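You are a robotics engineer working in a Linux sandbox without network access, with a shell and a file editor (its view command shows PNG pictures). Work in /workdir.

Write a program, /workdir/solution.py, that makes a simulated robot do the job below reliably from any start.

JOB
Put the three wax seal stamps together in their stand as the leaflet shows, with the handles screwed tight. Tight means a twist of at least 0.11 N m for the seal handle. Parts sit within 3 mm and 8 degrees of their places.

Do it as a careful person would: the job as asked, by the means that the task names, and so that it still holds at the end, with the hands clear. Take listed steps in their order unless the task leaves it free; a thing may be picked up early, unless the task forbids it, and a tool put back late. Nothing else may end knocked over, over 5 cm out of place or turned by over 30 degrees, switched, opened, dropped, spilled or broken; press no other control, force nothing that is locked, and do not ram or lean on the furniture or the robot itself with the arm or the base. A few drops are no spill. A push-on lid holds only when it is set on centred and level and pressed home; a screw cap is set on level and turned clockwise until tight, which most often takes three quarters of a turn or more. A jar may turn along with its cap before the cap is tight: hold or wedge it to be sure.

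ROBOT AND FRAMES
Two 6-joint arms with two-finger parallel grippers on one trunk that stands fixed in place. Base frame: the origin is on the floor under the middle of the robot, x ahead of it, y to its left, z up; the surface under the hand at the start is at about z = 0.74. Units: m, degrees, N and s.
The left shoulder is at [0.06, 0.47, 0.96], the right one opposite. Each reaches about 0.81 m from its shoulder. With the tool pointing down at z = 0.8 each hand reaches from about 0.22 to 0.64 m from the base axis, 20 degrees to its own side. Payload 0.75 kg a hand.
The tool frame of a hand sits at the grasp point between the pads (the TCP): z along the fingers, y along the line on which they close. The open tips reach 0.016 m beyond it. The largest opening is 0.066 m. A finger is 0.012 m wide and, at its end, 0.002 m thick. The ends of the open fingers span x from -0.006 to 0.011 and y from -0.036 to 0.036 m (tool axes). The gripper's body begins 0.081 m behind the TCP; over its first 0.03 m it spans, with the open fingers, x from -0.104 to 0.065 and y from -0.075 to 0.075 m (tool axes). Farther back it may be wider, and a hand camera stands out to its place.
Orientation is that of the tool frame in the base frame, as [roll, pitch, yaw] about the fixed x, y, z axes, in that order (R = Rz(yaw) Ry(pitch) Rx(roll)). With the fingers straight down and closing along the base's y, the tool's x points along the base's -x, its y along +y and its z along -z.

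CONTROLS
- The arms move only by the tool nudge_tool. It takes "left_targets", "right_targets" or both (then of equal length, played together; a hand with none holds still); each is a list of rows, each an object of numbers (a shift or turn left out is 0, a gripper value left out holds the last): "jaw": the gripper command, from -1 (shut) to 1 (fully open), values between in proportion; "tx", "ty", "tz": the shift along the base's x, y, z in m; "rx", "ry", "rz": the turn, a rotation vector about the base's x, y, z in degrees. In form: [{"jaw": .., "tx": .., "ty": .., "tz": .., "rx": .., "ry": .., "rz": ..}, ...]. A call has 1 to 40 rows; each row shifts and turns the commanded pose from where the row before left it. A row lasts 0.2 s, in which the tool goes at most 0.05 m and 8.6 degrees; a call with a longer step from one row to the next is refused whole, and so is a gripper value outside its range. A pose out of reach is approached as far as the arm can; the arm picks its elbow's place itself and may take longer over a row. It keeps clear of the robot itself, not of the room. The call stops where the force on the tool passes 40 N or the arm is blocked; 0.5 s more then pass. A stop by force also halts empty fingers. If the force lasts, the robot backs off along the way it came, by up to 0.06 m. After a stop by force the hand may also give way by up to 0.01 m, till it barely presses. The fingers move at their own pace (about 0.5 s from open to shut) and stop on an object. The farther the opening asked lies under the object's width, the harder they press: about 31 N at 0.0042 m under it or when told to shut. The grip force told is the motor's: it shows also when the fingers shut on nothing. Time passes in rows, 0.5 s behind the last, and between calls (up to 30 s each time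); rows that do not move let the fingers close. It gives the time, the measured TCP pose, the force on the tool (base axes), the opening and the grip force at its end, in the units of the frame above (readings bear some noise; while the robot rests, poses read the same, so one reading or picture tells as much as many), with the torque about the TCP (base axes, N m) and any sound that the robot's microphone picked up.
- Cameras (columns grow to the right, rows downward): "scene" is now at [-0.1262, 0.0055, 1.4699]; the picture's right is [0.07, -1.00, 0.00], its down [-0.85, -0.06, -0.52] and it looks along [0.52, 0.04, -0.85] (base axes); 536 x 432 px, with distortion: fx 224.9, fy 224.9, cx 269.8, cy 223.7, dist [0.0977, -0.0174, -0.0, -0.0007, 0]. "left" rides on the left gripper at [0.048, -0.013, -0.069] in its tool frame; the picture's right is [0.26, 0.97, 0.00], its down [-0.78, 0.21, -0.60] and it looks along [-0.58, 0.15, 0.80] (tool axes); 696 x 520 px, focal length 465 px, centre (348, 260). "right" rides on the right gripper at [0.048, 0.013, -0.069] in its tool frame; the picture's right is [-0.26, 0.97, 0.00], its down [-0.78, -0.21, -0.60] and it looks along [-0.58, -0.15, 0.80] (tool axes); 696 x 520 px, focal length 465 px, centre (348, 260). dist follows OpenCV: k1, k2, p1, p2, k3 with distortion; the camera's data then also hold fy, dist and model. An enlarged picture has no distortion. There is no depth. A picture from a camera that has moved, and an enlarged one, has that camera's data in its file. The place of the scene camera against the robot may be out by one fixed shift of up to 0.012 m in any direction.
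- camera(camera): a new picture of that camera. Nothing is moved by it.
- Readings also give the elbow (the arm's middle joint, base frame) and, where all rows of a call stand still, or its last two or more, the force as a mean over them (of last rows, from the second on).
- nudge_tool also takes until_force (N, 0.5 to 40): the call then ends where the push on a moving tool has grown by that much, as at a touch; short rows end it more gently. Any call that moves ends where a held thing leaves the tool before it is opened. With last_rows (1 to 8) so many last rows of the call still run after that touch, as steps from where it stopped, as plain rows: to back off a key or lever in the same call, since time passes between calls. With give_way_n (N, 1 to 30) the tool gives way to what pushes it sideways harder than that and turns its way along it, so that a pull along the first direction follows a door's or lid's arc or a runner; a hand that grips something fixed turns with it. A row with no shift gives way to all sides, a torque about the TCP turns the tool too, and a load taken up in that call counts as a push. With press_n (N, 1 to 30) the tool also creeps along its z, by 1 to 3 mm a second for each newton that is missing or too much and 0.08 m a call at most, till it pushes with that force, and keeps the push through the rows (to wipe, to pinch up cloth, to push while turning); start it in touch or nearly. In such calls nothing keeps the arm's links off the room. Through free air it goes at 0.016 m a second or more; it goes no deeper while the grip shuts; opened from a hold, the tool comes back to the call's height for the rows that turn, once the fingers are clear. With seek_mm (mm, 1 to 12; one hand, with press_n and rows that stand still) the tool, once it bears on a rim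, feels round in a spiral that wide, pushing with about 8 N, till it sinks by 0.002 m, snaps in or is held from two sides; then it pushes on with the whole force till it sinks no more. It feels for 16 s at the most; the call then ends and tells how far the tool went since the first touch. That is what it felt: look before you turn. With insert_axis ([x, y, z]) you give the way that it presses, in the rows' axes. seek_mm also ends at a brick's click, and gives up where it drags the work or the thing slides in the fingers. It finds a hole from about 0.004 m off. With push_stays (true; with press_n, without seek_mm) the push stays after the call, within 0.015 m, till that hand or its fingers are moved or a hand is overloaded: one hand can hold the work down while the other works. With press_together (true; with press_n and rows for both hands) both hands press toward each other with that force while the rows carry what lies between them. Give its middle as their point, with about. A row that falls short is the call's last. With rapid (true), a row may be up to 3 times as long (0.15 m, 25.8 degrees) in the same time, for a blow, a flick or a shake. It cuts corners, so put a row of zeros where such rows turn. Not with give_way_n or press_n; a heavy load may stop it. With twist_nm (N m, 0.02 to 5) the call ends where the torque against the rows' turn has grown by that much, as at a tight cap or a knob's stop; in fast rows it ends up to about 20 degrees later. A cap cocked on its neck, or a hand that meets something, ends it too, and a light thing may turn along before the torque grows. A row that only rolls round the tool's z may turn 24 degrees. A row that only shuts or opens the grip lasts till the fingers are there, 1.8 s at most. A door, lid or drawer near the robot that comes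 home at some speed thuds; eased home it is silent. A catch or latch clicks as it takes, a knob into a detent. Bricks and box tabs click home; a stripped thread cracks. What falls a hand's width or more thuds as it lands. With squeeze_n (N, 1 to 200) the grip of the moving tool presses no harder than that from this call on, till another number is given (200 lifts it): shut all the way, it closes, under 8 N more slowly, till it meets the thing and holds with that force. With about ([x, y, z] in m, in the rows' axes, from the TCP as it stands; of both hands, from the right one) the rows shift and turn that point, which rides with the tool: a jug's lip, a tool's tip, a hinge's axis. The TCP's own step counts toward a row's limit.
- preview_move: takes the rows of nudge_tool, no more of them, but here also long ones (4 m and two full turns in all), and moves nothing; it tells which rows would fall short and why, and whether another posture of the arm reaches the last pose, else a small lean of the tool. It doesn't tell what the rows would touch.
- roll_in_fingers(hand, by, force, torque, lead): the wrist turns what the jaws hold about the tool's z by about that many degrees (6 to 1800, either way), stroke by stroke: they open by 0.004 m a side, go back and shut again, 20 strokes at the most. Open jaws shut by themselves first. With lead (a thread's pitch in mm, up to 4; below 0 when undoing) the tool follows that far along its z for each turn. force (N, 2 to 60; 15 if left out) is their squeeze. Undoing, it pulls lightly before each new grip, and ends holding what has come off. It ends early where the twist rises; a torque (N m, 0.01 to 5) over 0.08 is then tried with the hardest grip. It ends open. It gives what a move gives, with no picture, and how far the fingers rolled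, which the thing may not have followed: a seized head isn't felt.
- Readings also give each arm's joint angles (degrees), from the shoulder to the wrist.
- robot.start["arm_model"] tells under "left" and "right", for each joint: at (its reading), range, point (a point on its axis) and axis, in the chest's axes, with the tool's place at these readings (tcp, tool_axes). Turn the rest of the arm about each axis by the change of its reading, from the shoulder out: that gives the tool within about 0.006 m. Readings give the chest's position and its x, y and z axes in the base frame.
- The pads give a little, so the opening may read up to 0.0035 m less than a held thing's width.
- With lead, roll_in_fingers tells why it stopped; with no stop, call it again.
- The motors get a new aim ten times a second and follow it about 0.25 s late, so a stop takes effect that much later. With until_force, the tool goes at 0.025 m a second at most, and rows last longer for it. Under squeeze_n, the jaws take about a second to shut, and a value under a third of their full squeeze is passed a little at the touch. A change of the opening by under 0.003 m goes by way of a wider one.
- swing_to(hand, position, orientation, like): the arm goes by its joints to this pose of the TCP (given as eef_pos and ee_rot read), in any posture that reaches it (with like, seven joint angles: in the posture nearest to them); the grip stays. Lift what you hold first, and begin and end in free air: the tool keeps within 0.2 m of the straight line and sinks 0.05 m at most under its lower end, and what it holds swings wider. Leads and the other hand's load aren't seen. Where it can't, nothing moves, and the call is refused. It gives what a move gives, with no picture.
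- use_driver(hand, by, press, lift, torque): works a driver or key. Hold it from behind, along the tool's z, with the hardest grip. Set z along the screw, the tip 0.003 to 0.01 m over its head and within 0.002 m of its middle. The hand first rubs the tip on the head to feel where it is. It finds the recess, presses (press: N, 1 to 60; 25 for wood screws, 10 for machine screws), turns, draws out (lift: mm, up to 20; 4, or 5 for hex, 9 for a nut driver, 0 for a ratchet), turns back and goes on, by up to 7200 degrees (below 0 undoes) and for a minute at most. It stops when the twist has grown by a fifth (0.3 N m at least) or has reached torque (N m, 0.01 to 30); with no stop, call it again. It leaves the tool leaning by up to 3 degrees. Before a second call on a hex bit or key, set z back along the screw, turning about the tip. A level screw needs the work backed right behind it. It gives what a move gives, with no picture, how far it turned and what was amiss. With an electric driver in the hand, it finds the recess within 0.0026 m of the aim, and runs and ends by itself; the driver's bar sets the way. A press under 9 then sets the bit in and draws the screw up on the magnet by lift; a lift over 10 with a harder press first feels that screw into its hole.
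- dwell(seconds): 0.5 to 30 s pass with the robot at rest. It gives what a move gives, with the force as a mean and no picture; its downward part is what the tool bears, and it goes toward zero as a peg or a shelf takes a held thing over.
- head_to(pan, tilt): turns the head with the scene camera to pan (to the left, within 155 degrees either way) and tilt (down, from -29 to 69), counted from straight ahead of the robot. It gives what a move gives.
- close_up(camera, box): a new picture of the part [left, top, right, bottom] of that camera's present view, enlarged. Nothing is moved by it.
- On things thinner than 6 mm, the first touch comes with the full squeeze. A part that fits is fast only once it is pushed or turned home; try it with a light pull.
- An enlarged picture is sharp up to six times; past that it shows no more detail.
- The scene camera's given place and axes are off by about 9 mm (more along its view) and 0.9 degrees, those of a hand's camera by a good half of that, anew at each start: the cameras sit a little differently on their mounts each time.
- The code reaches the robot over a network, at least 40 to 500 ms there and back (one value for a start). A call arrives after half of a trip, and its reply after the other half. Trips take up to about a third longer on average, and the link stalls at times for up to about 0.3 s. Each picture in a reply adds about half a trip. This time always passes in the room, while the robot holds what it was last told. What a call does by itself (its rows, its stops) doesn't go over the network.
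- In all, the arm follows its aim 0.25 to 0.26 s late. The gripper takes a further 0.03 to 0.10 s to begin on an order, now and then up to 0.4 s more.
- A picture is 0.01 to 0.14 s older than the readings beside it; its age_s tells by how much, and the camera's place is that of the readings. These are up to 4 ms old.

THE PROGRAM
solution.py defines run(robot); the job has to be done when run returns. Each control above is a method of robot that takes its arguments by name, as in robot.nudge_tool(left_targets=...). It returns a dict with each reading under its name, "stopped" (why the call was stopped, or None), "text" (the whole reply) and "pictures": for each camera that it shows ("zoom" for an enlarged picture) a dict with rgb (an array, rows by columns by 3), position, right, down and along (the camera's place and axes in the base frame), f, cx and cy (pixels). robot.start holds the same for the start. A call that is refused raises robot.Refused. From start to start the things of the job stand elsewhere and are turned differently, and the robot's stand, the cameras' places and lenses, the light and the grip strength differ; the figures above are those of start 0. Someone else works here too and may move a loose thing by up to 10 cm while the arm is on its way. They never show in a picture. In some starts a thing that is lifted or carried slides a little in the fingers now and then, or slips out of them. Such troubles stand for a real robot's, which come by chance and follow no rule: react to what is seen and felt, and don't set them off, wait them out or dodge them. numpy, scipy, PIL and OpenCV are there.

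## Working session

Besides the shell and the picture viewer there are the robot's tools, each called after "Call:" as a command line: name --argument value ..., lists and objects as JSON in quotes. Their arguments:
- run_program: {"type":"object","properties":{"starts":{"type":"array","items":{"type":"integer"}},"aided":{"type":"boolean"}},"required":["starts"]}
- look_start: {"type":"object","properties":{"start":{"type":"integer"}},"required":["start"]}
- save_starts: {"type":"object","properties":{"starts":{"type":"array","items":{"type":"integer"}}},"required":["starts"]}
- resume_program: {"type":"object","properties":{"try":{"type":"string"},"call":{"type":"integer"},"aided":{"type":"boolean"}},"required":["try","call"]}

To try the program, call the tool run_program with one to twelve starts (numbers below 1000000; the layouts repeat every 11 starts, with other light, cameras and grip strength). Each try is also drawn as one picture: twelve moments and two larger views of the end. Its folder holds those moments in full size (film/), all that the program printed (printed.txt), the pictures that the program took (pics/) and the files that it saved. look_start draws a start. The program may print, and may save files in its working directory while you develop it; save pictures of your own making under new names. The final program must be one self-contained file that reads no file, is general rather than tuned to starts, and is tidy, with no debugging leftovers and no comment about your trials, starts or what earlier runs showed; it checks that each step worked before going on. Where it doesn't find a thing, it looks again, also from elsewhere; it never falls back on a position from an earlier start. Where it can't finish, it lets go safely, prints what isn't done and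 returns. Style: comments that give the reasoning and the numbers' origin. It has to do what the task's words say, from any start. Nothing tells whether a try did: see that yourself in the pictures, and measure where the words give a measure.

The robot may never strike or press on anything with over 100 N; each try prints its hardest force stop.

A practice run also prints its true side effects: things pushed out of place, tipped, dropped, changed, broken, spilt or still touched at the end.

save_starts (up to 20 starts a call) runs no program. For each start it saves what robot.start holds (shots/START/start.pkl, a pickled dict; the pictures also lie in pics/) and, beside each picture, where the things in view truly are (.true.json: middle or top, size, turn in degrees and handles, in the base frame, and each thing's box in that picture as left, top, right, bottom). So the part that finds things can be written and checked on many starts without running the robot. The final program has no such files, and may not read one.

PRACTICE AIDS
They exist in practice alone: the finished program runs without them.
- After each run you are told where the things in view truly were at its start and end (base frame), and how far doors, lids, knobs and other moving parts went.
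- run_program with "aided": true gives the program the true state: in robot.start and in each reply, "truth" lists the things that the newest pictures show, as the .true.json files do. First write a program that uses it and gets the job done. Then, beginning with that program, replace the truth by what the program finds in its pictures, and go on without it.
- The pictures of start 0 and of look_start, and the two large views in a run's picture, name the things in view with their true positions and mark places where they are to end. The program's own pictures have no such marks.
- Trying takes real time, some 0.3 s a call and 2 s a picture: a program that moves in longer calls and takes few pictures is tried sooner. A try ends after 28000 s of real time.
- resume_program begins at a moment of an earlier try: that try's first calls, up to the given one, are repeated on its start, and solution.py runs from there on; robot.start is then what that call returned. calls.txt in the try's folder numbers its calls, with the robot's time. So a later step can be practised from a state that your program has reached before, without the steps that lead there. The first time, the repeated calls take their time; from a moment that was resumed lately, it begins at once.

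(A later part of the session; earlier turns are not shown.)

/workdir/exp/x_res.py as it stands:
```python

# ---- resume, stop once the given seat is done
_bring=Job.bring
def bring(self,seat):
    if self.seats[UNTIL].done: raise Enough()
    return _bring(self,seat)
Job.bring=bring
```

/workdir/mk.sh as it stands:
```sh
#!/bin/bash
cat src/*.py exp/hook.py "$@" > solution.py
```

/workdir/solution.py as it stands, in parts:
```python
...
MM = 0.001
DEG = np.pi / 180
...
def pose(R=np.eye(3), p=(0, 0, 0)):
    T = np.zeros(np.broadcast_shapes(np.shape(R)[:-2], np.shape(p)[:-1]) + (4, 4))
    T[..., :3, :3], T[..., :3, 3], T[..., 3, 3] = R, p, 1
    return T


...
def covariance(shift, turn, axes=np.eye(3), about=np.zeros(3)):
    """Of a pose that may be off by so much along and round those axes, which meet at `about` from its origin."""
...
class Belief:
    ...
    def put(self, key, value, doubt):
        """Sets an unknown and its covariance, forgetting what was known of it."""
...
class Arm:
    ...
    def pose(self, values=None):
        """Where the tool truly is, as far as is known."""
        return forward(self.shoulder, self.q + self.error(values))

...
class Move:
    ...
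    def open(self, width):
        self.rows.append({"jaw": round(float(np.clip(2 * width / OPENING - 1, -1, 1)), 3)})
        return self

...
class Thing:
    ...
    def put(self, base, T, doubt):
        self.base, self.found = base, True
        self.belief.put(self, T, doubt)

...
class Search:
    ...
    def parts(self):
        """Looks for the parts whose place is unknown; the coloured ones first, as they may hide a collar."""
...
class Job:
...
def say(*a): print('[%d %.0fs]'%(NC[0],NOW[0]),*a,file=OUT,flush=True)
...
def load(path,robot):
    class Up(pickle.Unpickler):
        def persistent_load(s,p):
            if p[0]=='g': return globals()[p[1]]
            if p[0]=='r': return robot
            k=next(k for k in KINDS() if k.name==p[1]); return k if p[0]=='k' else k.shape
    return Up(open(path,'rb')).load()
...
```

Call:
run_program --starts '[303,308]' --aided true

```text
start 303: the program ran to its end; ended at 306 s after 103 calls; force stops 0; side effects: none; picture: runs/047_start303/film.png
truly, at the start (base frame, m): square seal die middle [0.516, 0.219, 0.77], turned 88.0 degrees; seal collar middle [0.532, -0.129, 0.755], turned -12.0 degrees; hexagonal seal die middle [0.356, -0.123, 0.761], turned -100.0 degrees; seal collar middle [0.571, 0.212, 0.755], turned 135.0 degrees; oblong seal die middle [0.369, -0.011, 0.761], turned 115.0 degrees; seal collar middle [0.384, -0.196, 0.746], turned 180.0 degrees; seal handle middle [0.561, -0.234, 0.785], turned 24.0 degrees; seal handle middle [0.337, 0.158, 0.776], turned -169.0 degrees; seal handle middle [0.47, 0.109, 0.785], turned -163.0 degrees; seal project board middle [0.515, 0.02, 0.748], turned -90.0 degrees; seal stand middle [0.54, 0.02, 0.76], turned -90.0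 degrees
truly, at the end (base frame, m): square seal die middle [0.516, 0.219, 0.77], turned 88.0 degrees; seal collar middle [0.532, -0.129, 0.755], turned -12.0 degrees; hexagonal seal die middle [0.356, -0.123, 0.761], turned -100.0 degrees; seal collar middle [0.571, 0.212, 0.755], turned 135.0 degrees; oblong seal die middle [0.369, -0.011, 0.761], turned 115.0 degrees; seal collar middle [0.384, -0.196, 0.746], turned 180.0 degrees; seal handle middle [0.561, -0.234, 0.785], turned 24.0 degrees; seal handle middle [0.337, 0.158, 0.776], turned -169.0 degrees; seal handle middle [0.47, 0.109, 0.785], turned -163.0 degrees; wax seal leaflet middle [0.76, -0.021, 0.873], turned -97.0 degrees
ENOUGH
sim 305 s, 103 calls, 46 pictures, cpu 45

start 308: the program ran to its end; ended at 237 s after 91 calls; force stops 0; side effects: none; picture: runs/047_start308/film.png
truly, at the start (base frame, m): square seal die middle [0.457, -0.084, 0.77], turned -126.0 degrees; seal collar middle [0.597, -0.006, 0.755], turned 13.0 degrees; hexagonal seal die middle [0.267, 0.261, 0.761], turned 69.0 degrees; oblong seal die middle [0.505, 0.195, 0.77], turned 31.0 degrees; seal collar middle [0.481, -0.233, 0.755], turned -68.0 degrees; seal handle middle [0.526, -0.244, 0.785], turned -120.0 degrees; seal handle middle [0.578, 0.224, 0.785], turned 124.0 degrees; seal handle middle [0.307, -0.098, 0.776], turned -71.0 degrees; seal stand middle [0.54, 0.02, 0.76], turned -90.0 degrees; seal project board middle [0.515, 0.02, 0.748], turned -90.0 degrees
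truly, at the end (base frame, m): square seal die middle [0.457, -0.084, 0.77], turned -126.0 degrees; hexagonal seal die middle [0.267, 0.261, 0.761], turned 69.0 degrees; seal collar middle [0.351, 0.055, 0.746], turned -98.0 degrees; oblong seal die middle [0.505, 0.195, 0.77], turned 31.0 degrees; seal collar middle [0.481, -0.233, 0.755], turned -68.0 degrees; seal handle middle [0.526, -0.244, 0.785], turned -120.0 degrees; seal handle middle [0.578, 0.224, 0.785], turned 124.0 degrees; seal handle middle [0.307, -0.098, 0.776], turned -71.0 degrees
ENOUGH
sim 237 s, 91 calls, 43 pictures, cpu 40
```

```bash
cd /workdir && for s in 303 308; do echo == $s; grep -E "GHOST|STOP|REACH|REFUSED|Traceback" runs/047_start$s/dbg.txt; grep -E "\] (LD|SHOWS)" runs/047_start$s/dbg.txt | sed 's/^\[[0-9]* [0-9]*s\]//' | tr '\n' ' ' | cut -c1-1800; echo; done; grep take_post runs/047_start308/dbg.txt | cut -c1-100 | sed -n 5,14p
cat > /tmp/x_308.py <<'EOF'

_init0=_init
def init(self,robot):
    class R:
        start=pickle.load(open('/workdir/shots/308/start.pkl','rb'))
        def __getattr__(s,n): return getattr(robot,n)
    _init0(self,R()); JOB[0]=self
Job.__init__=init
_search=Job.search
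FIRST=[1]
def search(self):
    if FIRST:
        FIRST.pop(); w=self.world
        for seat in self.seats[:2]:
            p=seat.parts[0]; seat.part=p; seat.done=True; p.put(seat.base,seat.local,covariance(.5*MM,DEG))
        w.dies[1].found=False; w.dies[1].missed=True; w.dies[1].last_place=np.array([.267,.261,.74])
        for p in w.parts: say('HAVE',p,p.found,p.found and p.pose()[:3,3].round(3))
    return _search(self)
Job.search=search
UNTIL=2
EOF
./mk.sh /tmp/x_308.py exp/x_res.py; python3 -m py_compile solution.py
```

```text
== 303
[103 305s] GHOST False False
 LD [0.28 0.25 0.76] True  SHOWS 49 of 483  LD [0.22 0.19 0.76] True  SHOWS 3 of 429  LD [0.37 0.25 0.76] True  SHOWS 30 of 421  LD [0.22 0.37 0.76] True  SHOWS 6 of 386  LD [0.31 0.43 0.76] True  SHOWS 1 of 378  LD [0.25 0.07 0.76] True  SHOWS 15 of 373  LD [0.46 0.28 0.76] True  SHOWS 28 of 353  LD [0.37 0.07 0.76] True  SHOWS 20 of 320  LD [0.49 0.4  0.76] True  SHOWS 12 of 295  LD [0.19 0.01 0.76] True  SHOWS 2 of 282  LD [0.52 0.13 0.76] True  SHOWS 20 of 277  LD [0.58 0.25 0.76] True  SHOWS 25 of 252  LD [0.49 0.04 0.76] True  SHOWS 8 of 225  LD [ 0.43 -0.05  0.76] True  SHOWS 18 of 212  LD [0.61 0.34 0.76] True  SHOWS 10 of 190  LD [ 0.25 -0.11  0.76] True  SHOWS 21 of 175  LD [0.64 0.43 0.76] True  SHOWS 0 of 152  LD [ 0.52 -0.08  0.76] True  SHOWS 12 of 150  LD [0.64 0.04 0.76] True  SHOWS 14 of 133  LD [ 0.34 -0.17  0.76] True  SHOWS 12 of 115  LD [ 0.43 -0.2   0.76] True  SHOWS 11 of 100  LD [ 0.64 -0.08  0.76] True  SHOWS 10 of 84  LD [ 0.22 -0.26  0.76] True  SHOWS 13 of 69  LD [ 0.55 -0.23  0.76] True  SHOWS 19 of 53  LD [ 0.31 -0.32  0.76] True  SHOWS 4 of 30  LD [ 0.7  -0.2   0.76] True  SHOWS 5 of 24  LD [ 0.46 -0.35  0.76] True  SHOWS 3 of 17  LD [ 0.61 -0.32  0.76] True  SHOWS 8 of 10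  LD [ 0.67 -0.38  0.76] True  SHOWS 0 of 0 

== 308
[91 237s] GHOST False False
 LD [0.28 0.25 0.76] True  SHOWS 52 of 483  LD [0.22 0.22 0.76] True  SHOWS 1 of 426  LD [0.37 0.25 0.76] True  SHOWS 29 of 421  LD [0.25 0.37 0.76] True  SHOWS 10 of 387  LD [0.34 0.4  0.76] True  SHOWS 9 of 373  LD [0.28 0.07 0.76] True  SHOWS 26 of 360  LD [0.46 0.28 0.76] True  SHOWS 25 of 330  LD [0.4  0.07 0.76] True  SHOWS 23 of 302  LD [0.22 0.01 0.76] True  SHOWS 2 of 277  LD [0.49 0.4  0.76] True  SHOWS 13 of 270  LD [0.55 0.16 0.76] True  SHOWS 22 of 252  LD [0.61 0.25 0.76] True  SHOWS 13 of 224  LD [ 0.46 -0.05  0.76] True  SHOWS 16 of 207  LD [ 0.28 -0.11  0.76] True  SHOWS 21 of 187  LD [0.64 0.34 0.76] True  SHOWS 6 of 161  LD [0.67 0.43 0.76] True  SHOWS 0 of 152  LD [ 0.58 -0.05  0.76] True  SHOWS 20 of 146  LD [ 0.37 -0.17  0.76] True  SHOWS 16 of 122  LD [0.7  0.1  0.76] True  SHOWS 10 of 104  LD [ 0.22 -0.23  0.76] True  SHOWS 15 of 89  LD [ 0.46 -0.23  0.76] True  SHOWS 17 of 70  LD [ 0.64 -0.14  0.76] True  SHOWS 10 of 50  LD [ 0.31 -0.29  0.76] True  SHOWS 4 of 37  LD [ 0.55 -0.29  0.76] True  SHOWS 12 of 28  LD [ 0.22 -0.38  0.76] True  SHOWS 0 of 14  LD [ 0.37 -0.38  0.76] True  SHOWS 0 of 12  LD [ 0.7  -0.23  0.76] True  SHOWS 8 of 9  LD [ 0.61 -0.38  0.76] True  SHOWS 0 of 0 

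[31 65s]   take_post -> True l [299.8 269.2 917.3] az112 l-40 bend134 w65.3 F[0. 0. 6.] M[-0.08  0.2
[33 69s]   take_post -> True l [243.4 236.8 915.8] az105 l-40 bend138 w65.3 F[ 6. -6. -1.] M[ 0.02  
[35 74s]   take_post -> True l [391.5 263.4 918.3] az127 l-35 bend118 w65.3 F[-10.   4.   1.] M[-0.0
[37 78s]   take_post -> True l [301.8 355.9 911.4] az135 l-20 bend132 w65.3 F[-1.  0.  6.] M[ 0.11  
[39 82s]   take_post -> True l [357.  422.5 919.1] az150 l-35 bend135 w65.3 F[0. 0. 5.] M[-0.07  0.1
[41 88s]   take_post -> True l [308.5  67.2 918.9] az97 l-35 bend100 w65.3 F[ 2. -2.  5.] M[ 0.19  0
[43 93s]   take_post -> True l [480.4 294.8 917.7] az135 l-35 bend104 w65.3 F[ 5. -0.  2.] M[ 0.02  
[45 98s]   take_post -> True l [423.4  79.9 919.4] az120 l-35 bend87 w65.3 F[-9.  9.  1.] M[ 0.12  0
[47 102s]   take_post -> True l [245.8   7.3 917.5] az90 l-35 bend94 w65.3 F[  7. -13.  -3.] M[-0.11
[49 108s]   take_post -> True l [506.4 419.  918.9] az150 l-35 bend105 w65.3 F[13.  0. -3.] M[-0.07 
```

Call:
resume_program --try "044_start308" --call 116 --aided true

```text
start 308: the program ran to its end; ended at 375 s after 67 calls; force stops 0; side effects: none; picture: runs/048_start308/film.png
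truly, at the start (base frame, m): square seal die middle [0.457, -0.084, 0.77], turned -126.0 degrees; seal collar middle [0.597, -0.006, 0.755], turned 13.0 degrees; hexagonal seal die middle [0.267, 0.261, 0.761], turned 69.0 degrees; oblong seal die middle [0.505, 0.195, 0.77], turned 31.0 degrees; seal collar middle [0.481, -0.233, 0.755], turned -68.0 degrees; seal handle middle [0.526, -0.244, 0.785], turned -120.0 degrees; seal handle middle [0.578, 0.224, 0.785], turned 124.0 degrees; seal handle middle [0.307, -0.098, 0.776], turned -71.0 degrees; seal stand middle [0.54, 0.02, 0.76], turned -90.0 degrees; seal project board middle [0.515, 0.02, 0.748], turned -90.0 degrees
truly, at the end (base frame, m): square seal die middle [0.539, 0.08, 0.786], turned -92.0 degrees; seal collar middle [0.322, 0.16, 0.746], turned 95.0 degrees; hexagonal seal die middle [0.539, 0.021, 0.786], turned -148.0 degrees; seal collar middle [0.351, 0.055, 0.746], turned -98.0 degrees; oblong seal die middle [0.539, -0.04, 0.786], turned 92.0 degrees; seal handle middle [0.526, -0.244, 0.785], turned -120.0 degrees; seal handle middle [0.578, 0.224, 0.785], turned 124.0 degrees; seal handle middle [0.307, -0.098, 0.776], turned -71.0 degrees; seal stand middle [0.539, 0.021, 0.76], turned -90.0 degrees; seal project board middle [0.515, 0.02, 0.748], turned -90.0 degrees; wax seal leaflet middle [0.788, 0.019, 0.873], turned -84.0 degrees
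ENOUGH
sim 375 s, 67 calls, 24 pictures, cpu 20
```

```bash
cd /workdir && grep -E "HAVE|look_down|transfer|reach_for|pick|STOP|REACH|RAISED|insert|set_down|hexagonal die sup" runs/048_start308/dbg.txt | cut -c1-175 | head -50; cat src/*.py > solution.py && python3 -m py_compile solution.py && awk 'length>120' solution.py | wc -l && cp solution.py solution_final_d.py && rm -rf src_049 && cp -r src src_049 && python3 -m pyflakes solution.py 2>&1 | head; grep -n -i -E "start [0-9]|run 0|trial|debug|open\(['\"]|pickle" solution.py
```

```text
[30 295s] HAVE square die True [0.53 0.09 0.77]
[30 295s] HAVE hexagonal die False False
[30 295s] HAVE oblong die True [ 0.53 -0.04  0.77]
[30 295s] HAVE collar True [0.34 0.06 0.74]
[30 295s] HAVE collar True [ 0.47 -0.23  0.75]
[30 295s] HAVE collar True [0.31 0.16 0.74]
[30 295s] HAVE red handle True [ 0.52 -0.24  0.75]
[30 295s] HAVE teal handle True [0.57 0.23 0.75]
[30 295s] HAVE yellow handle True [ 0.3  -0.1   0.74]
[32 300s]   look_down -> .   cpu 0.7
[34 304s]     see True #34 l hexagonal die sup 0.56 n 140 sur 0.9 d [-0.1 -0.  -1.  -0.1 -0.6  0.3] 0.0s err [-8.8  3.2 -0.1] tilt 0/0 yaw 36/67.0
[34 304s]   look_down -> .   cpu 0.7
[34 304s] transfer plan hexagonal die [0.184, 0.243, 0.74] t0 direct True hold 16 0.0
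[38 321s]     see True #35 l hexagonal die sup 0.66 n 225 sur 5.5 d [-2.4  0.9 -2.2 -0.2 -1.2  0.5] 0.1s err [-11.2   4.3  -1.5] tilt 0/0 yaw 37/67.0
[40 324s]     see True #36 l hexagonal die sup 0.70 n 312 sur 4.5 d [-0.3 -0.2 -0.5  0.1 -1.5  0.1] 0.2s err [-12.3   4.2  -1.6] tilt 0/0 yaw 37/67.0
[41 327s]   reach_for -> True l [182.8 243.4 781.9] az180 l25 bend119 w24.3 F[ 9. -7. -8.] M[ 0.12  0.22 -0.18]  cpu 0.4
[43 330s]   pick -> True   cpu 0.4
[45 337s]     see True #37 l hexagonal die sup 0.61 n 266 sur 1.4 d [-0.4  0.1  0.3  0.5  2.   0.6] 0.2s err [-8.5  3.2 -2.4] tilt 1/1 yaw -179/-149.0
[45 337s] insert left seat hexagonal die .
[48 346s]     see True #39 l hexagonal die sup 0.62 n 267 sur 0.2 d [-0.  -0.  -0.2  0.   0.5  0.1] 0.2s err [-8.9  3.5 -3.1] tilt 1/2 yaw -180/-149.0
[49 346s]     see True #42 r hexagonal die sup 0.54 n 313 sur 8.3 d [-0.2  0.3  1.1 -1.  -2.   0.7] 0.2s err [-9.8  4.1 -2. ] tilt 0/2 yaw -179/-149.0
[62 362s]     see True #44 r hexagonal die sup 0.50 n 231 sur 0.9 d [ 0.1 -0.2  0.2 -0.4 -1.3 -0. ] 0.1s err [-9.5  4.  -1.5] tilt 2/2 yaw -179/-149.0
[67 375s]     see True #46 r hexagonal die sup 0.49 n 308 sur 0.6 d [-0.5 -0.  -0.5 -0.6 -0.4 -0.1] 0.1s err [-10.3   3.5  -1.8] tilt 1/0 yaw -0/-148.0
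[67 375s]   insert -> None l [510.2  39.8 841.3] az-37 l26 bend54 w24.3 F[ 9. -9. -5.] M[-0.13 -0.09  0.01]  cpu 2.7
[67 375s]   transfer -> None   cpu 3.7
0
python3.13: No module named pyflakes
```

Call:
run_program --starts '[400,401,402,403,404,405,406,407,408,409,410]' --aided false

```text
start 400: the program ran to its end; ended at 1156 s after 493 calls; force stops 0; side effects: none; picture: runs/049_start400/film.png
truly, at the start (base frame, m): square seal die middle [0.476, 0.341, 0.761], turned -168.0 degrees; seal collar middle [0.438, 0.26, 0.755], turned 54.0 degrees; hexagonal seal die middle [0.631, -0.16, 0.765], turned -112.0 degrees; seal collar middle [0.508, -0.132, 0.755], turned 17.0 degrees; oblong seal die middle [0.59, 0.185, 0.77], turned 74.0 degrees; seal collar middle [0.383, 0.066, 0.746], turned -170.0 degrees; seal handle middle [0.535, -0.281, 0.754], turned -3.0 degrees; seal handle middle [0.354, 0.202, 0.776], turned 101.0 degrees; seal handle middle [0.305, -0.149, 0.776], turned -104.0 degrees; seal project board middle [0.515, 0.02, 0.748], turned -90.0 degrees; seal stand middle [0.54, 0.02, 0.76], turned -90.0 degrees
truly, at the end (base frame, m): square seal die middle [0.54, 0.08, 0.786], turned 177.0 degrees; hexagonal seal die middle [0.54, 0.02, 0.786], turned 25.0 degrees; oblong seal die middle [0.539, -0.04, 0.786], turned 88.0 degrees; seal handle middle [0.54, 0.08, 0.835], turned -42.0 degrees; seal handle middle [0.54, 0.02, 0.835], turned 40.0 degrees; seal handle middle [0.539, -0.04, 0.835], turned -157.0 degrees
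All three stamps stand assembled and tight.

start 401: the program ran to its end; ended at 1377 s after 544 calls; force stops 0; side effects: none; picture: runs/049_start401/film.png
truly, at the start (base frame, m): square seal die middle [0.612, -0.237, 0.77], turned -47.0 degrees; seal collar middle [0.628, -0.099, 0.746], turned 137.0 degrees; hexagonal seal die middle [0.51, 0.369, 0.761], turned -175.0 degrees; seal collar middle [0.596, 0.319, 0.746], turned 15.0 degrees; oblong seal die middle [0.337, 0.117, 0.761], turned -145.0 degrees; seal collar middle [0.604, -0.191, 0.755], turned 53.0 degrees; seal handle middle [0.457, 0.028, 0.785], turned 5.0 degrees; seal handle middle [0.523, 0.27, 0.785], turned 101.0 degrees; seal handle middle [0.445, -0.281, 0.753], turned -1.0 degrees; seal project board middle [0.515, 0.02, 0.748], turned -90.0 degrees; seal stand middle [0.54, 0.02, 0.76], turned -90.0 degrees
truly, at the end (base frame, m): square seal die middle [0.54, 0.079, 0.786], turned -3.0 degrees; hexagonal seal die middle [0.54, 0.019, 0.786], turned -155.0 degrees; oblong seal die middle [0.539, -0.041, 0.786], turned -92.0 degrees; seal handle middle [0.54, 0.079, 0.835], turned 21.0 degrees; seal handle middle [0.54, 0.019, 0.835], turned 41.0 degrees; seal handle middle [0.539, -0.041, 0.835], turned -175.0 degrees
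All three stamps stand assembled and tight.

start 402: the program ran to its end; ended at 1075 s after 502 calls; force stops 0; side effects: none; picture: runs/049_start402/film.png
truly, at the start (base frame, m): square seal die middle [0.516, 0.219, 0.77], turned 88.0 degrees; seal collar middle [0.532, -0.129, 0.755], turned -12.0 degrees; hexagonal seal die middle [0.356, -0.123, 0.761], turned -100.0 degrees; seal collar middle [0.571, 0.212, 0.755], turned 135.0 degrees; oblong seal die middle [0.369, -0.011, 0.761], turned 115.0 degrees; seal collar middle [0.384, -0.196, 0.746], turned 180.0 degrees; seal handle middle [0.561, -0.234, 0.785], turned 24.0 degrees; seal handle middle [0.337, 0.158, 0.776], turned -169.0 degrees; seal handle middle [0.47, 0.109, 0.785], turned -163.0 degrees; seal project board middle [0.515, 0.02, 0.748], turned -90.0 degrees; seal stand middle [0.54, 0.02, 0.76], turned -90.0 degrees
truly, at the end (base frame, m): square seal die middle [0.54, 0.079, 0.786], turned 87.0 degrees; hexagonal seal die middle [0.54, 0.02, 0.786], turned -95.0 degrees; seal collar middle [0.539, 0.08, 0.792], turned 121.0 degrees; oblong seal die middle [0.539, -0.041, 0.786], turned 88.0 degrees; seal handle middle [0.54, 0.079, 0.835], turned 96.0 degrees; seal handle middle [0.54, 0.02, 0.835], turned -96.0 degrees; seal handle middle [0.539, -0.041, 0.835], turned 179.0 degrees
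Trouble: stopped in row 9 (right hand): the held thing left the tool; the commanded pose is now the measured one.
All three stamps stand assembled and tight.

start 403: the program ran to its end; ended at 1147 s after 490 calls; force stops 0; side effects: none; picture: runs/049_start403/film.png
truly, at the start (base frame, m): square seal die middle [0.652, 0.246, 0.761], turned -9.0 degrees; seal collar middle [0.584, 0.215, 0.755], turned -1.0 degrees; hexagonal seal die middle [0.413, 0.273, 0.761], turned 66.0 degrees; seal collar middle [0.343, 0.131, 0.746], turned 43.0 degrees; oblong seal die middle [0.539, 0.211, 0.77], turned 12.0 degrees; seal collar middle [0.417, -0.053, 0.755], turned -97.0 degrees; seal handle middle [0.593, -0.246, 0.785], turned -30.0 degrees; seal handle middle [0.345, -0.007, 0.776], turned -125.0 degrees; seal handle middle [0.371, -0.184, 0.776], turned -176.0 degrees; seal project board middle [0.515, -0.03, 0.748], turned -90.0 degrees; seal stand middle [0.54, -0.03, 0.76], turned -90.0 degrees
truly, at the end (base frame, m): square seal die middle [0.541, 0.03, 0.786], turned -3.0 degrees; hexagonal seal die middle [0.54, -0.03, 0.786], turned -35.0 degrees; oblong seal die middle [0.54, -0.091, 0.786], turned -92.0 degrees; seal collar middle [0.54, 0.03, 0.792], turned -56.0 degrees; seal handle middle [0.541, 0.03, 0.835], turned 14.0 degrees; seal handle middle [0.54, -0.03, 0.835], turned -98.0 degrees; seal handle middle [0.54, -0.091, 0.835], turned -151.0 degrees
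All three stamps stand assembled and tight.

start 404: the program ran to its end; ended at 1218 s after 534 calls; force stops 0; side effects: none; picture: runs/049_start404/film.png
truly, at the start (base frame, m): square seal die middle [0.408, 0.143, 0.761], turned 114.0 degrees; seal collar middle [0.537, -0.104, 0.755], turned -111.0 degrees; hexagonal seal die middle [0.416, -0.178, 0.761], turned 40.0 degrees; seal collar middle [0.58, 0.378, 0.746], turned -174.0 degrees; oblong seal die middle [0.605, 0.33, 0.761], turned -121.0 degrees; seal collar middle [0.682, 0.12, 0.748], turned -91.0 degrees; seal handle middle [0.504, -0.048, 0.785], turned -34.0 degrees; seal handle middle [0.424, 0.01, 0.776], turned 61.0 degrees; seal handle middle [0.552, -0.174, 0.785], turned 72.0 degrees; seal project board middle [0.565, 0.02, 0.748], turned -90.0 degrees; seal stand middle [0.59, 0.02, 0.76], turned -90.0 degrees
truly, at the end (base frame, m): square seal die middle [0.591, 0.08, 0.786], turned 87.0 degrees; hexagonal seal die middle [0.59, 0.02, 0.786], turned 85.0 degrees; oblong seal die middle [0.59, -0.04, 0.786], turned -92.0 degrees; seal handle middle [0.591, 0.08, 0.835], turned -1.0 degrees; seal handle middle [0.59, 0.02, 0.835], turned 124.0 degrees; seal handle middle [0.59, -0.04, 0.835], turned 114.0 degrees
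All three stamps stand assembled and tight.

start 405: the program ran to its end; ended at 1182 s after 462 calls; force stops 0; side effects: none; picture: runs/049_start405/film.png
truly, at the start (base frame, m): square seal die middle [0.422, 0.182, 0.77], turned 87.0 degrees; seal collar middle [0.626, 0.276, 0.748], turned -92.0 degrees; hexagonal seal die middle [0.57, -0.204, 0.77], turned -84.0 degrees; seal collar middle [0.519, 0.284, 0.755], turned -56.0 degrees; oblong seal die middle [0.498, 0.226, 0.77], turned -77.0 degrees; seal collar middle [0.641, -0.131, 0.746], turned 112.0 degrees; seal handle middle [0.336, 0.004, 0.776], turned 31.0 degrees; seal handle middle [0.364, 0.231, 0.776], turned -146.0 degrees; seal handle middle [0.367, -0.19, 0.776], turned -23.0 degrees; seal project board middle [0.515, 0.02, 0.748], turned -90.0 degrees; seal stand middle [0.54, 0.02, 0.76], turned -90.0 degrees
truly, at the end (base frame, m): hexagonal seal die middle [0.54, 0.021, 0.786], turned -95.0 degrees; seal collar middle [0.54, 0.082, 0.792], turned -60.0 degrees; oblong seal die middle [0.54, -0.039, 0.786], turned -92.0 degrees; seal handle middle [0.54, 0.081, 0.835], turned 41.0 degrees; seal handle middle [0.54, 0.021, 0.835], turned 156.0 degrees; seal handle middle [0.54, -0.039, 0.835], turned -59.0 degrees
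All three stamps stand assembled and tight.

start 406: the program ran to its end; ended at 1227 s after 565 calls; force stops 0; side effects: none; picture: runs/049_start406/film.png
truly, at the start (base frame, m): square seal die middle [0.381, -0.197, 0.761], turned 126.0 degrees; seal collar middle [0.399, 0.076, 0.748], turned 87.0 degrees; hexagonal seal die middle [0.606, -0.084, 0.77], turned 104.0 degrees; seal collar middle [0.595, 0.153, 0.755], turned -110.0 degrees; oblong seal die middle [0.416, 0.236, 0.761], turned -100.0 degrees; seal collar middle [0.542, -0.225, 0.755], turned -77.0 degrees; seal handle middle [0.572, -0.281, 0.785], turned 169.0 degrees; seal handle middle [0.521, 0.176, 0.785], turned -109.0 degrees; seal handle middle [0.353, -0.278, 0.776], turned 11.0 degrees; seal project board middle [0.515, -0.08, 0.748], turned -90.0 degrees; seal stand middle [0.54, -0.08, 0.76], turned -90.0 degrees
truly, at the end (base frame, m): square seal die middle [0.54, -0.02, 0.786], turned 177.0 degrees; seal collar middle [0.539, -0.081, 0.792], turned 32.0 degrees; hexagonal seal die middle [0.54, -0.08, 0.786], turned 85.0 degrees; oblong seal die middle [0.539, -0.14, 0.786], turned -92.0 degrees; seal handle middle [0.54, -0.02, 0.835], turned 163.0 degrees; seal handle middle [0.54, -0.08, 0.835], turned 167.0 degrees; seal handle middle [0.539, -0.14, 0.835], turned -16.0 degrees
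Trouble: the collar doesn't show as expected.
All three stamps stand assembled and tight.

start 407: the program ran to its end; ended at 1164 s after 514 calls; force stops 0; side effects: none; picture: runs/049_start407/film.png
truly, at the start (base frame, m): square seal die middle [0.457, -0.084, 0.77], turned -126.0 degrees; seal collar middle [0.597, -0.006, 0.755], turned 13.0 degrees; hexagonal seal die middle [0.267, 0.261, 0.761], turned 69.0 degrees; seal collar middle [0.351, 0.055, 0.746], turned -98.0 degrees; oblong seal die middle [0.505, 0.195, 0.77], turned 31.0 degrees; seal collar middle [0.481, -0.233, 0.755], turned -68.0 degrees; seal handle middle [0.526, -0.244, 0.785], turned -120.0 degrees; seal handle middle [0.578, 0.224, 0.785], turned 124.0 degrees; seal handle middle [0.307, -0.098, 0.776], turned -71.0 degrees; seal project board middle [0.515, 0.02, 0.748], turned -90.0 degrees; seal stand middle [0.54, 0.02, 0.76], turned -90.0 degrees
truly, at the end (base frame, m): square seal die middle [0.54, 0.079, 0.786], turned -93.0 degrees; hexagonal seal die middle [0.54, 0.019, 0.786], turned 145.0 degrees; seal collar middle [0.54, 0.08, 0.792], turned -80.0 degrees; oblong seal die middle [0.54, -0.041, 0.786], turned -92.0 degrees; seal handle middle [0.54, 0.079, 0.835], turned -44.0 degrees; seal handle middle [0.54, 0.019, 0.835], turned 147.0 degrees; seal handle middle [0.54, -0.041, 0.835], turned -128.0 degrees
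Trouble: stopped in row 10 (left hand): the held thing left the tool; the commanded pose is now the measured one.
All three stamps stand assembled and tight.

start 408: the program ran to its end; ended at 1093 s after 456 calls; force stops 0; side effects: none; picture: runs/049_start408/film.png
truly, at the start (base frame, m): square seal die middle [0.374, -0.067, 0.761], turned -110.0 degrees; seal collar middle [0.667, 0.317, 0.746], turned -123.0 degrees; hexagonal seal die middle [0.602, 0.198, 0.77], turned 109.0 degrees; seal collar middle [0.478, 0.22, 0.755], turned 77.0 degrees; oblong seal die middle [0.365, 0.316, 0.761], turned 23.0 degrees; seal collar middle [0.622, -0.273, 0.746], turned 40.0 degrees; seal handle middle [0.598, -0.212, 0.785], turned -34.0 degrees; seal handle middle [0.373, 0.188, 0.776], turned -17.0 degrees; seal handle middle [0.52, -0.136, 0.785], turned 78.0 degrees; seal project board middle [0.515, 0.02, 0.748], turned -90.0 degrees; seal stand middle [0.54, 0.02, 0.76], turned -90.0 degrees
truly, at the end (base frame, m): square seal die middle [0.54, 0.08, 0.786], turned -93.0 degrees; seal collar middle [0.539, 0.08, 0.792], turned -139.0 degrees; hexagonal seal die middle [0.54, 0.02, 0.786], turned 85.0 degrees; oblong seal die middle [0.539, -0.04, 0.786], turned -92.0 degrees; seal handle middle [0.54, 0.08, 0.835], turned 35.0 degrees; seal handle middle [0.54, 0.02, 0.835], turned -57.0 degrees; seal handle middle [0.539, -0.04, 0.835], turned 68.0 degrees
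All three stamps stand assembled and tight.

start 409: the program ran to its end; ended at 1142 s after 476 calls; force stops 0; side effects: none; picture: runs/049_start409/film.png
truly, at the start (base frame, m): square seal die middle [0.549, -0.187, 0.77], turned -33.0 degrees; seal collar middle [0.384, 0.237, 0.746], turned 91.0 degrees; hexagonal seal die middle [0.58, 0.274, 0.77], turned 142.0 degrees; seal collar middle [0.481, -0.114, 0.755], turned -114.0 degrees; oblong seal die middle [0.345, 0.102, 0.761], turned 65.0 degrees; seal collar middle [0.439, -0.243, 0.755], turned 130.0 degrees; seal handle middle [0.378, -0.062, 0.753], turned 84.0 degrees; seal handle middle [0.315, 0.266, 0.776], turned 136.0 degrees; seal handle middle [0.452, 0.16, 0.785], turned 116.0 degrees; seal project board middle [0.515, 0.02, 0.748], turned -90.0 degrees; seal stand middle [0.54, 0.02, 0.76], turned -90.0 degrees
truly, at the end (base frame, m): hexagonal seal die middle [0.54, 0.02, 0.786], turned 145.0 degrees; oblong seal die middle [0.54, -0.039, 0.786], turned 88.0 degrees; seal handle middle [0.54, 0.08, 0.835], turned 11.0 degrees; seal handle middle [0.54, 0.02, 0.835], turned -155.0 degrees; seal handle middle [0.54, -0.039, 0.835], turned 65.0 degrees
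All three stamps stand assembled and tight.

start 410: the program ran to its end; ended at 1605 s after 647 calls; force stops 0; side effects: none; picture: runs/049_start410/film.png
truly, at the start (base frame, m): square seal die middle [0.62, -0.265, 0.77], turned 174.0 degrees; seal collar middle [0.661, 0.12, 0.755], turned 162.0 degrees; hexagonal seal die middle [0.565, -0.248, 0.77], turned 43.0 degrees; seal collar middle [0.447, 0.098, 0.748], turned 89.0 degrees; oblong seal die middle [0.488, 0.232, 0.77], turned -146.0 degrees; seal collar middle [0.479, 0.038, 0.755], turned 15.0 degrees; seal handle middle [0.695, -0.189, 0.755], turned 95.0 degrees; seal handle middle [0.548, 0.269, 0.776], turned -19.0 degrees; seal handle middle [0.383, 0.001, 0.776], turned 29.0 degrees; seal project board middle [0.565, -0.03, 0.748], turned -90.0 degrees; seal stand middle [0.59, -0.03, 0.76], turned -90.0 degrees
truly, at the end (base frame, m): square seal die middle [0.591, 0.029, 0.786], turned -93.0 degrees; hexagonal seal die middle [0.59, -0.031, 0.786], turned 85.0 degrees; oblong seal die middle [0.59, -0.091, 0.786], turned 88.0 degrees; seal handle middle [0.591, 0.029, 0.835], turned 4.0 degrees; seal handle middle [0.59, -0.031, 0.835], turned -135.0 degrees; seal handle middle [0.59, -0.091, 0.835], turned 54.0 degrees
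Trouble: the red handle doesn't show as expected.
All three stamps stand assembled and tight.
```

```bash
cd /workdir && python3 /tmp/endview.py runs/049; cmp solution.py solution_final_d.py && echo same; for s in 402 406 407 410; do echo == $s; cat runs/049_start$s/printed.txt; ls runs/049_start$s/pics | grep -E "scene.png" | tr '\n' ' '; echo; done; sed -n 1,40p solution.py
```

```text
same
== 402
Trouble: stopped in row 9 (right hand): the held thing left the tool; the commanded pose is now the measured one.
All three stamps stand assembled and tight.
000_scene.png 004_scene.png 233_scene.png 548_scene.png 
== 406
Trouble: the collar doesn't show as expected.
All three stamps stand assembled and tight.
000_scene.png 004_scene.png 215_scene.png 614_scene.png 
== 407
Trouble: stopped in row 10 (left hand): the held thing left the tool; the commanded pose is now the measured one.
All three stamps stand assembled and tight.
000_scene.png 004_scene.png 119_scene.png 562_scene.png 
== 410
Trouble: the red handle doesn't show as expected.
All three stamps stand assembled and tight.
000_scene.png 005_scene.png 480_scene.png 700_scene.png 
"""Puts the three wax seal stamps together in their stand: the dies, then the collars, then the handles.

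The parts fit within half a millimetre, while the arms and cameras lie centimetres off their readings.
So nothing is taken from the readings alone:

- Models of the things are fitted to the edges in the pictures (Shape, View, Search).
- Each fit goes into one Kalman filter, which holds the things' places and the robot's own errors (Belief, World).
- The arms' aim leads each joint by what its friction takes (Arm, Move).
- Each grip is chosen with what has to follow in mind: reach, room, and standing up a part that lies (Room, Plan).
- Each step is checked in a picture. After trouble the hands get clear and the scene is searched anew (Job).

Lengths are in m and angles in radians, except where a comment says mm or degrees.
"""

import itertools

import cv2
import numpy as np
from scipy.spatial.transform import Rotation

MM = 0.001
DEG = np.pi / 180
UP = np.array([0.0, 0.0, 1.0])


# ---------------------------------------------------------------- poses (4x4 matrices, or arrays of them)

def rot(vector):
    """Rotation matrix of a rotation vector (radians)."""
    return cv2.Rodrigues(np.asarray(vector, float))[0]


def rotvec(R):
    return Rotation.from_matrix(R[:3, :3]).as_rotvec()


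def turn_about(axis, angle):
    """Rotation matrices about x, y or z (0, 1, 2), one for each angle given."""
    i, j = (axis + 1) % 3, (axis + 2) % 3
    R = np.zeros(np.shape(angle) + (3, 3))
```

View /tmp/end_scene.png

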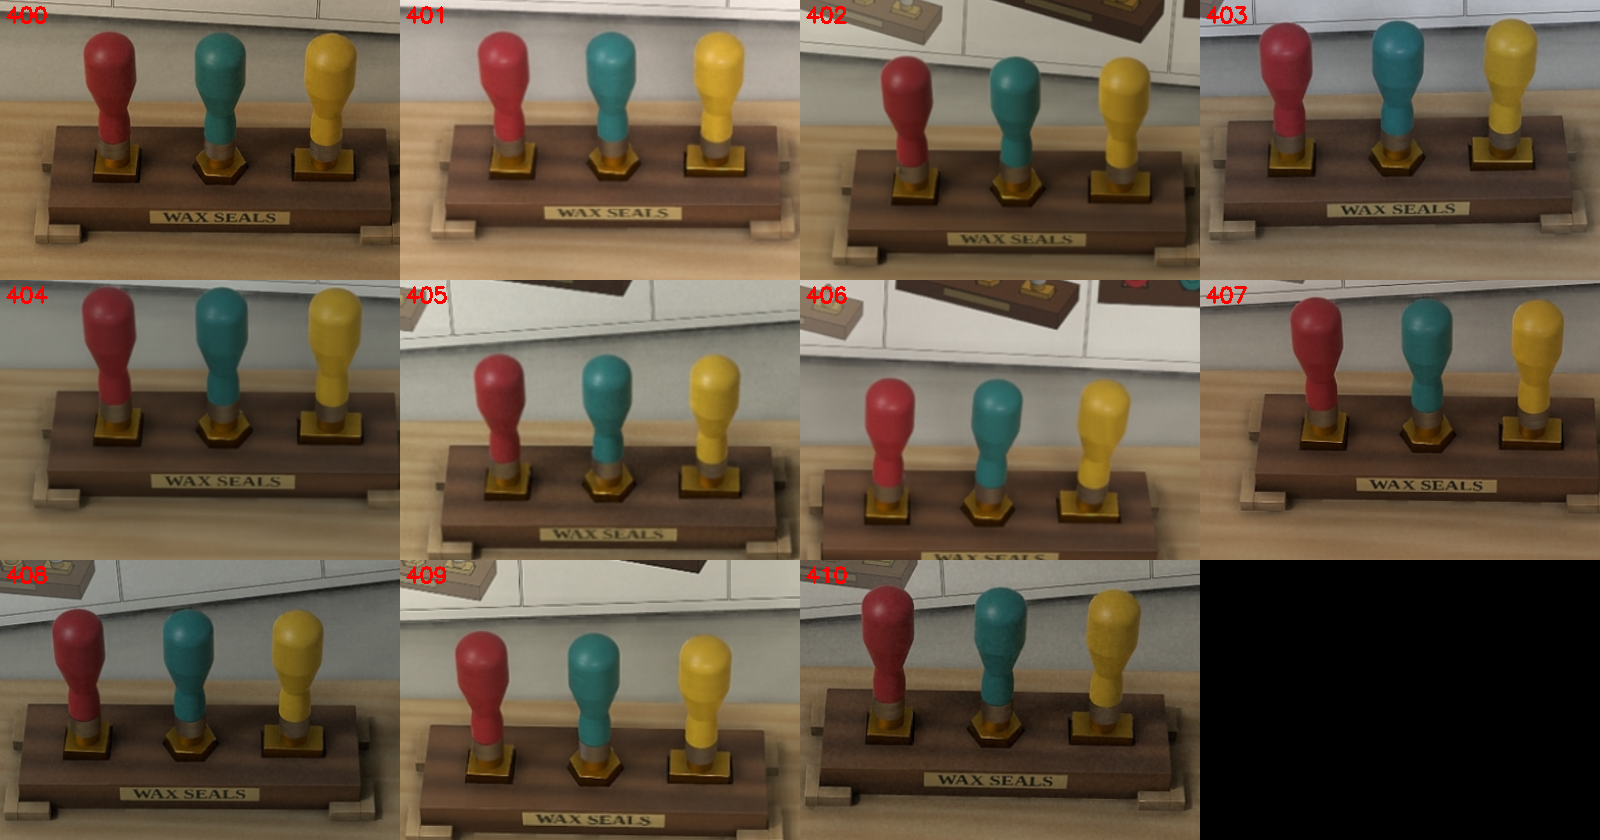

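```bash
cd /workdir && python3 - <<'EOF'
import glob,cv2,numpy as np,os
rows=[]
for s,n in ((402,233),(406,215),(407,119),(410,480)):
    fs=[f for f in sorted(glob.glob(f'runs/049_start{s}/pics/*.png')) if f.endswith(('left.png','right.png'))]
    num=lambda f:int(os.path.basename(f)[:3])
    sel=[f for f in fs if num(f)<n][-3:]+[f for f in fs if num(f)>n][:2]
    ts=[]
    for f in sel:
        h=cv2.resize(cv2.imread(f),(340,254),interpolation=cv2.INTER_AREA); cv2.putText(h,f'{s} '+os.path.basename(f)[:-4],(5,20),0,.6,(0,0,255),2); ts.append(h)
    rows.append(np.hstack(ts))
cv2.imwrite('/tmp/m.png',np.vstack(rows))
EOF
```

```text
(no output)
```

View /tmp/m.png

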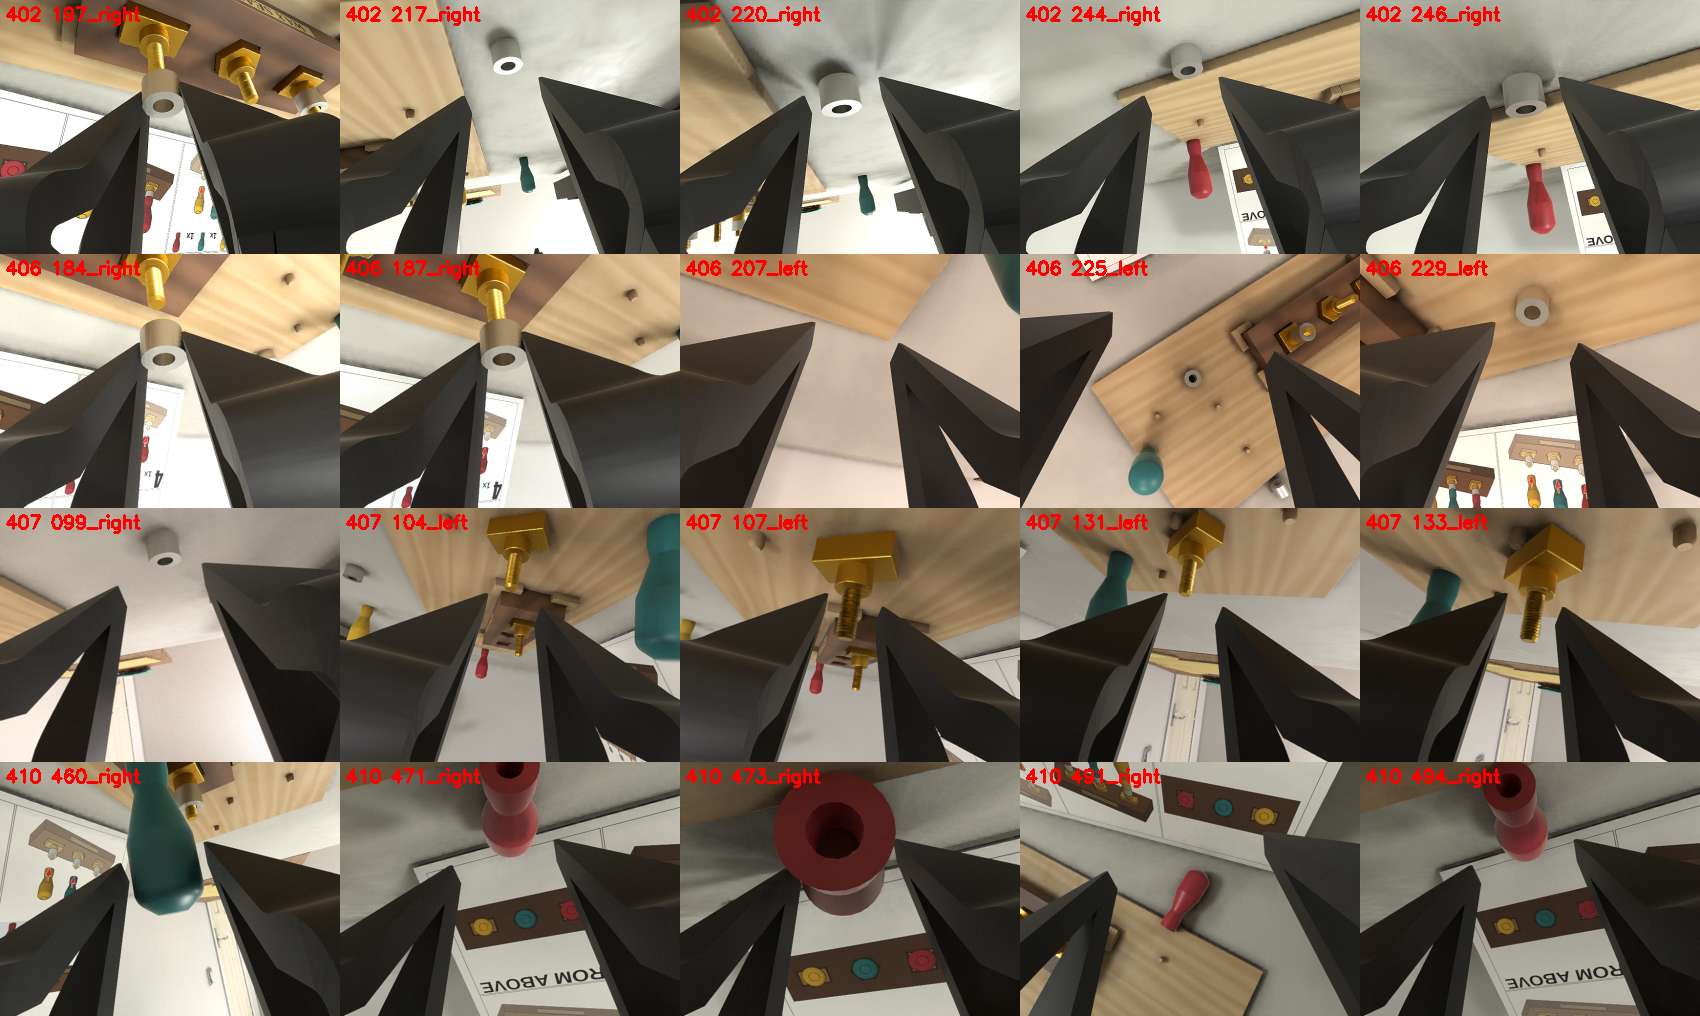

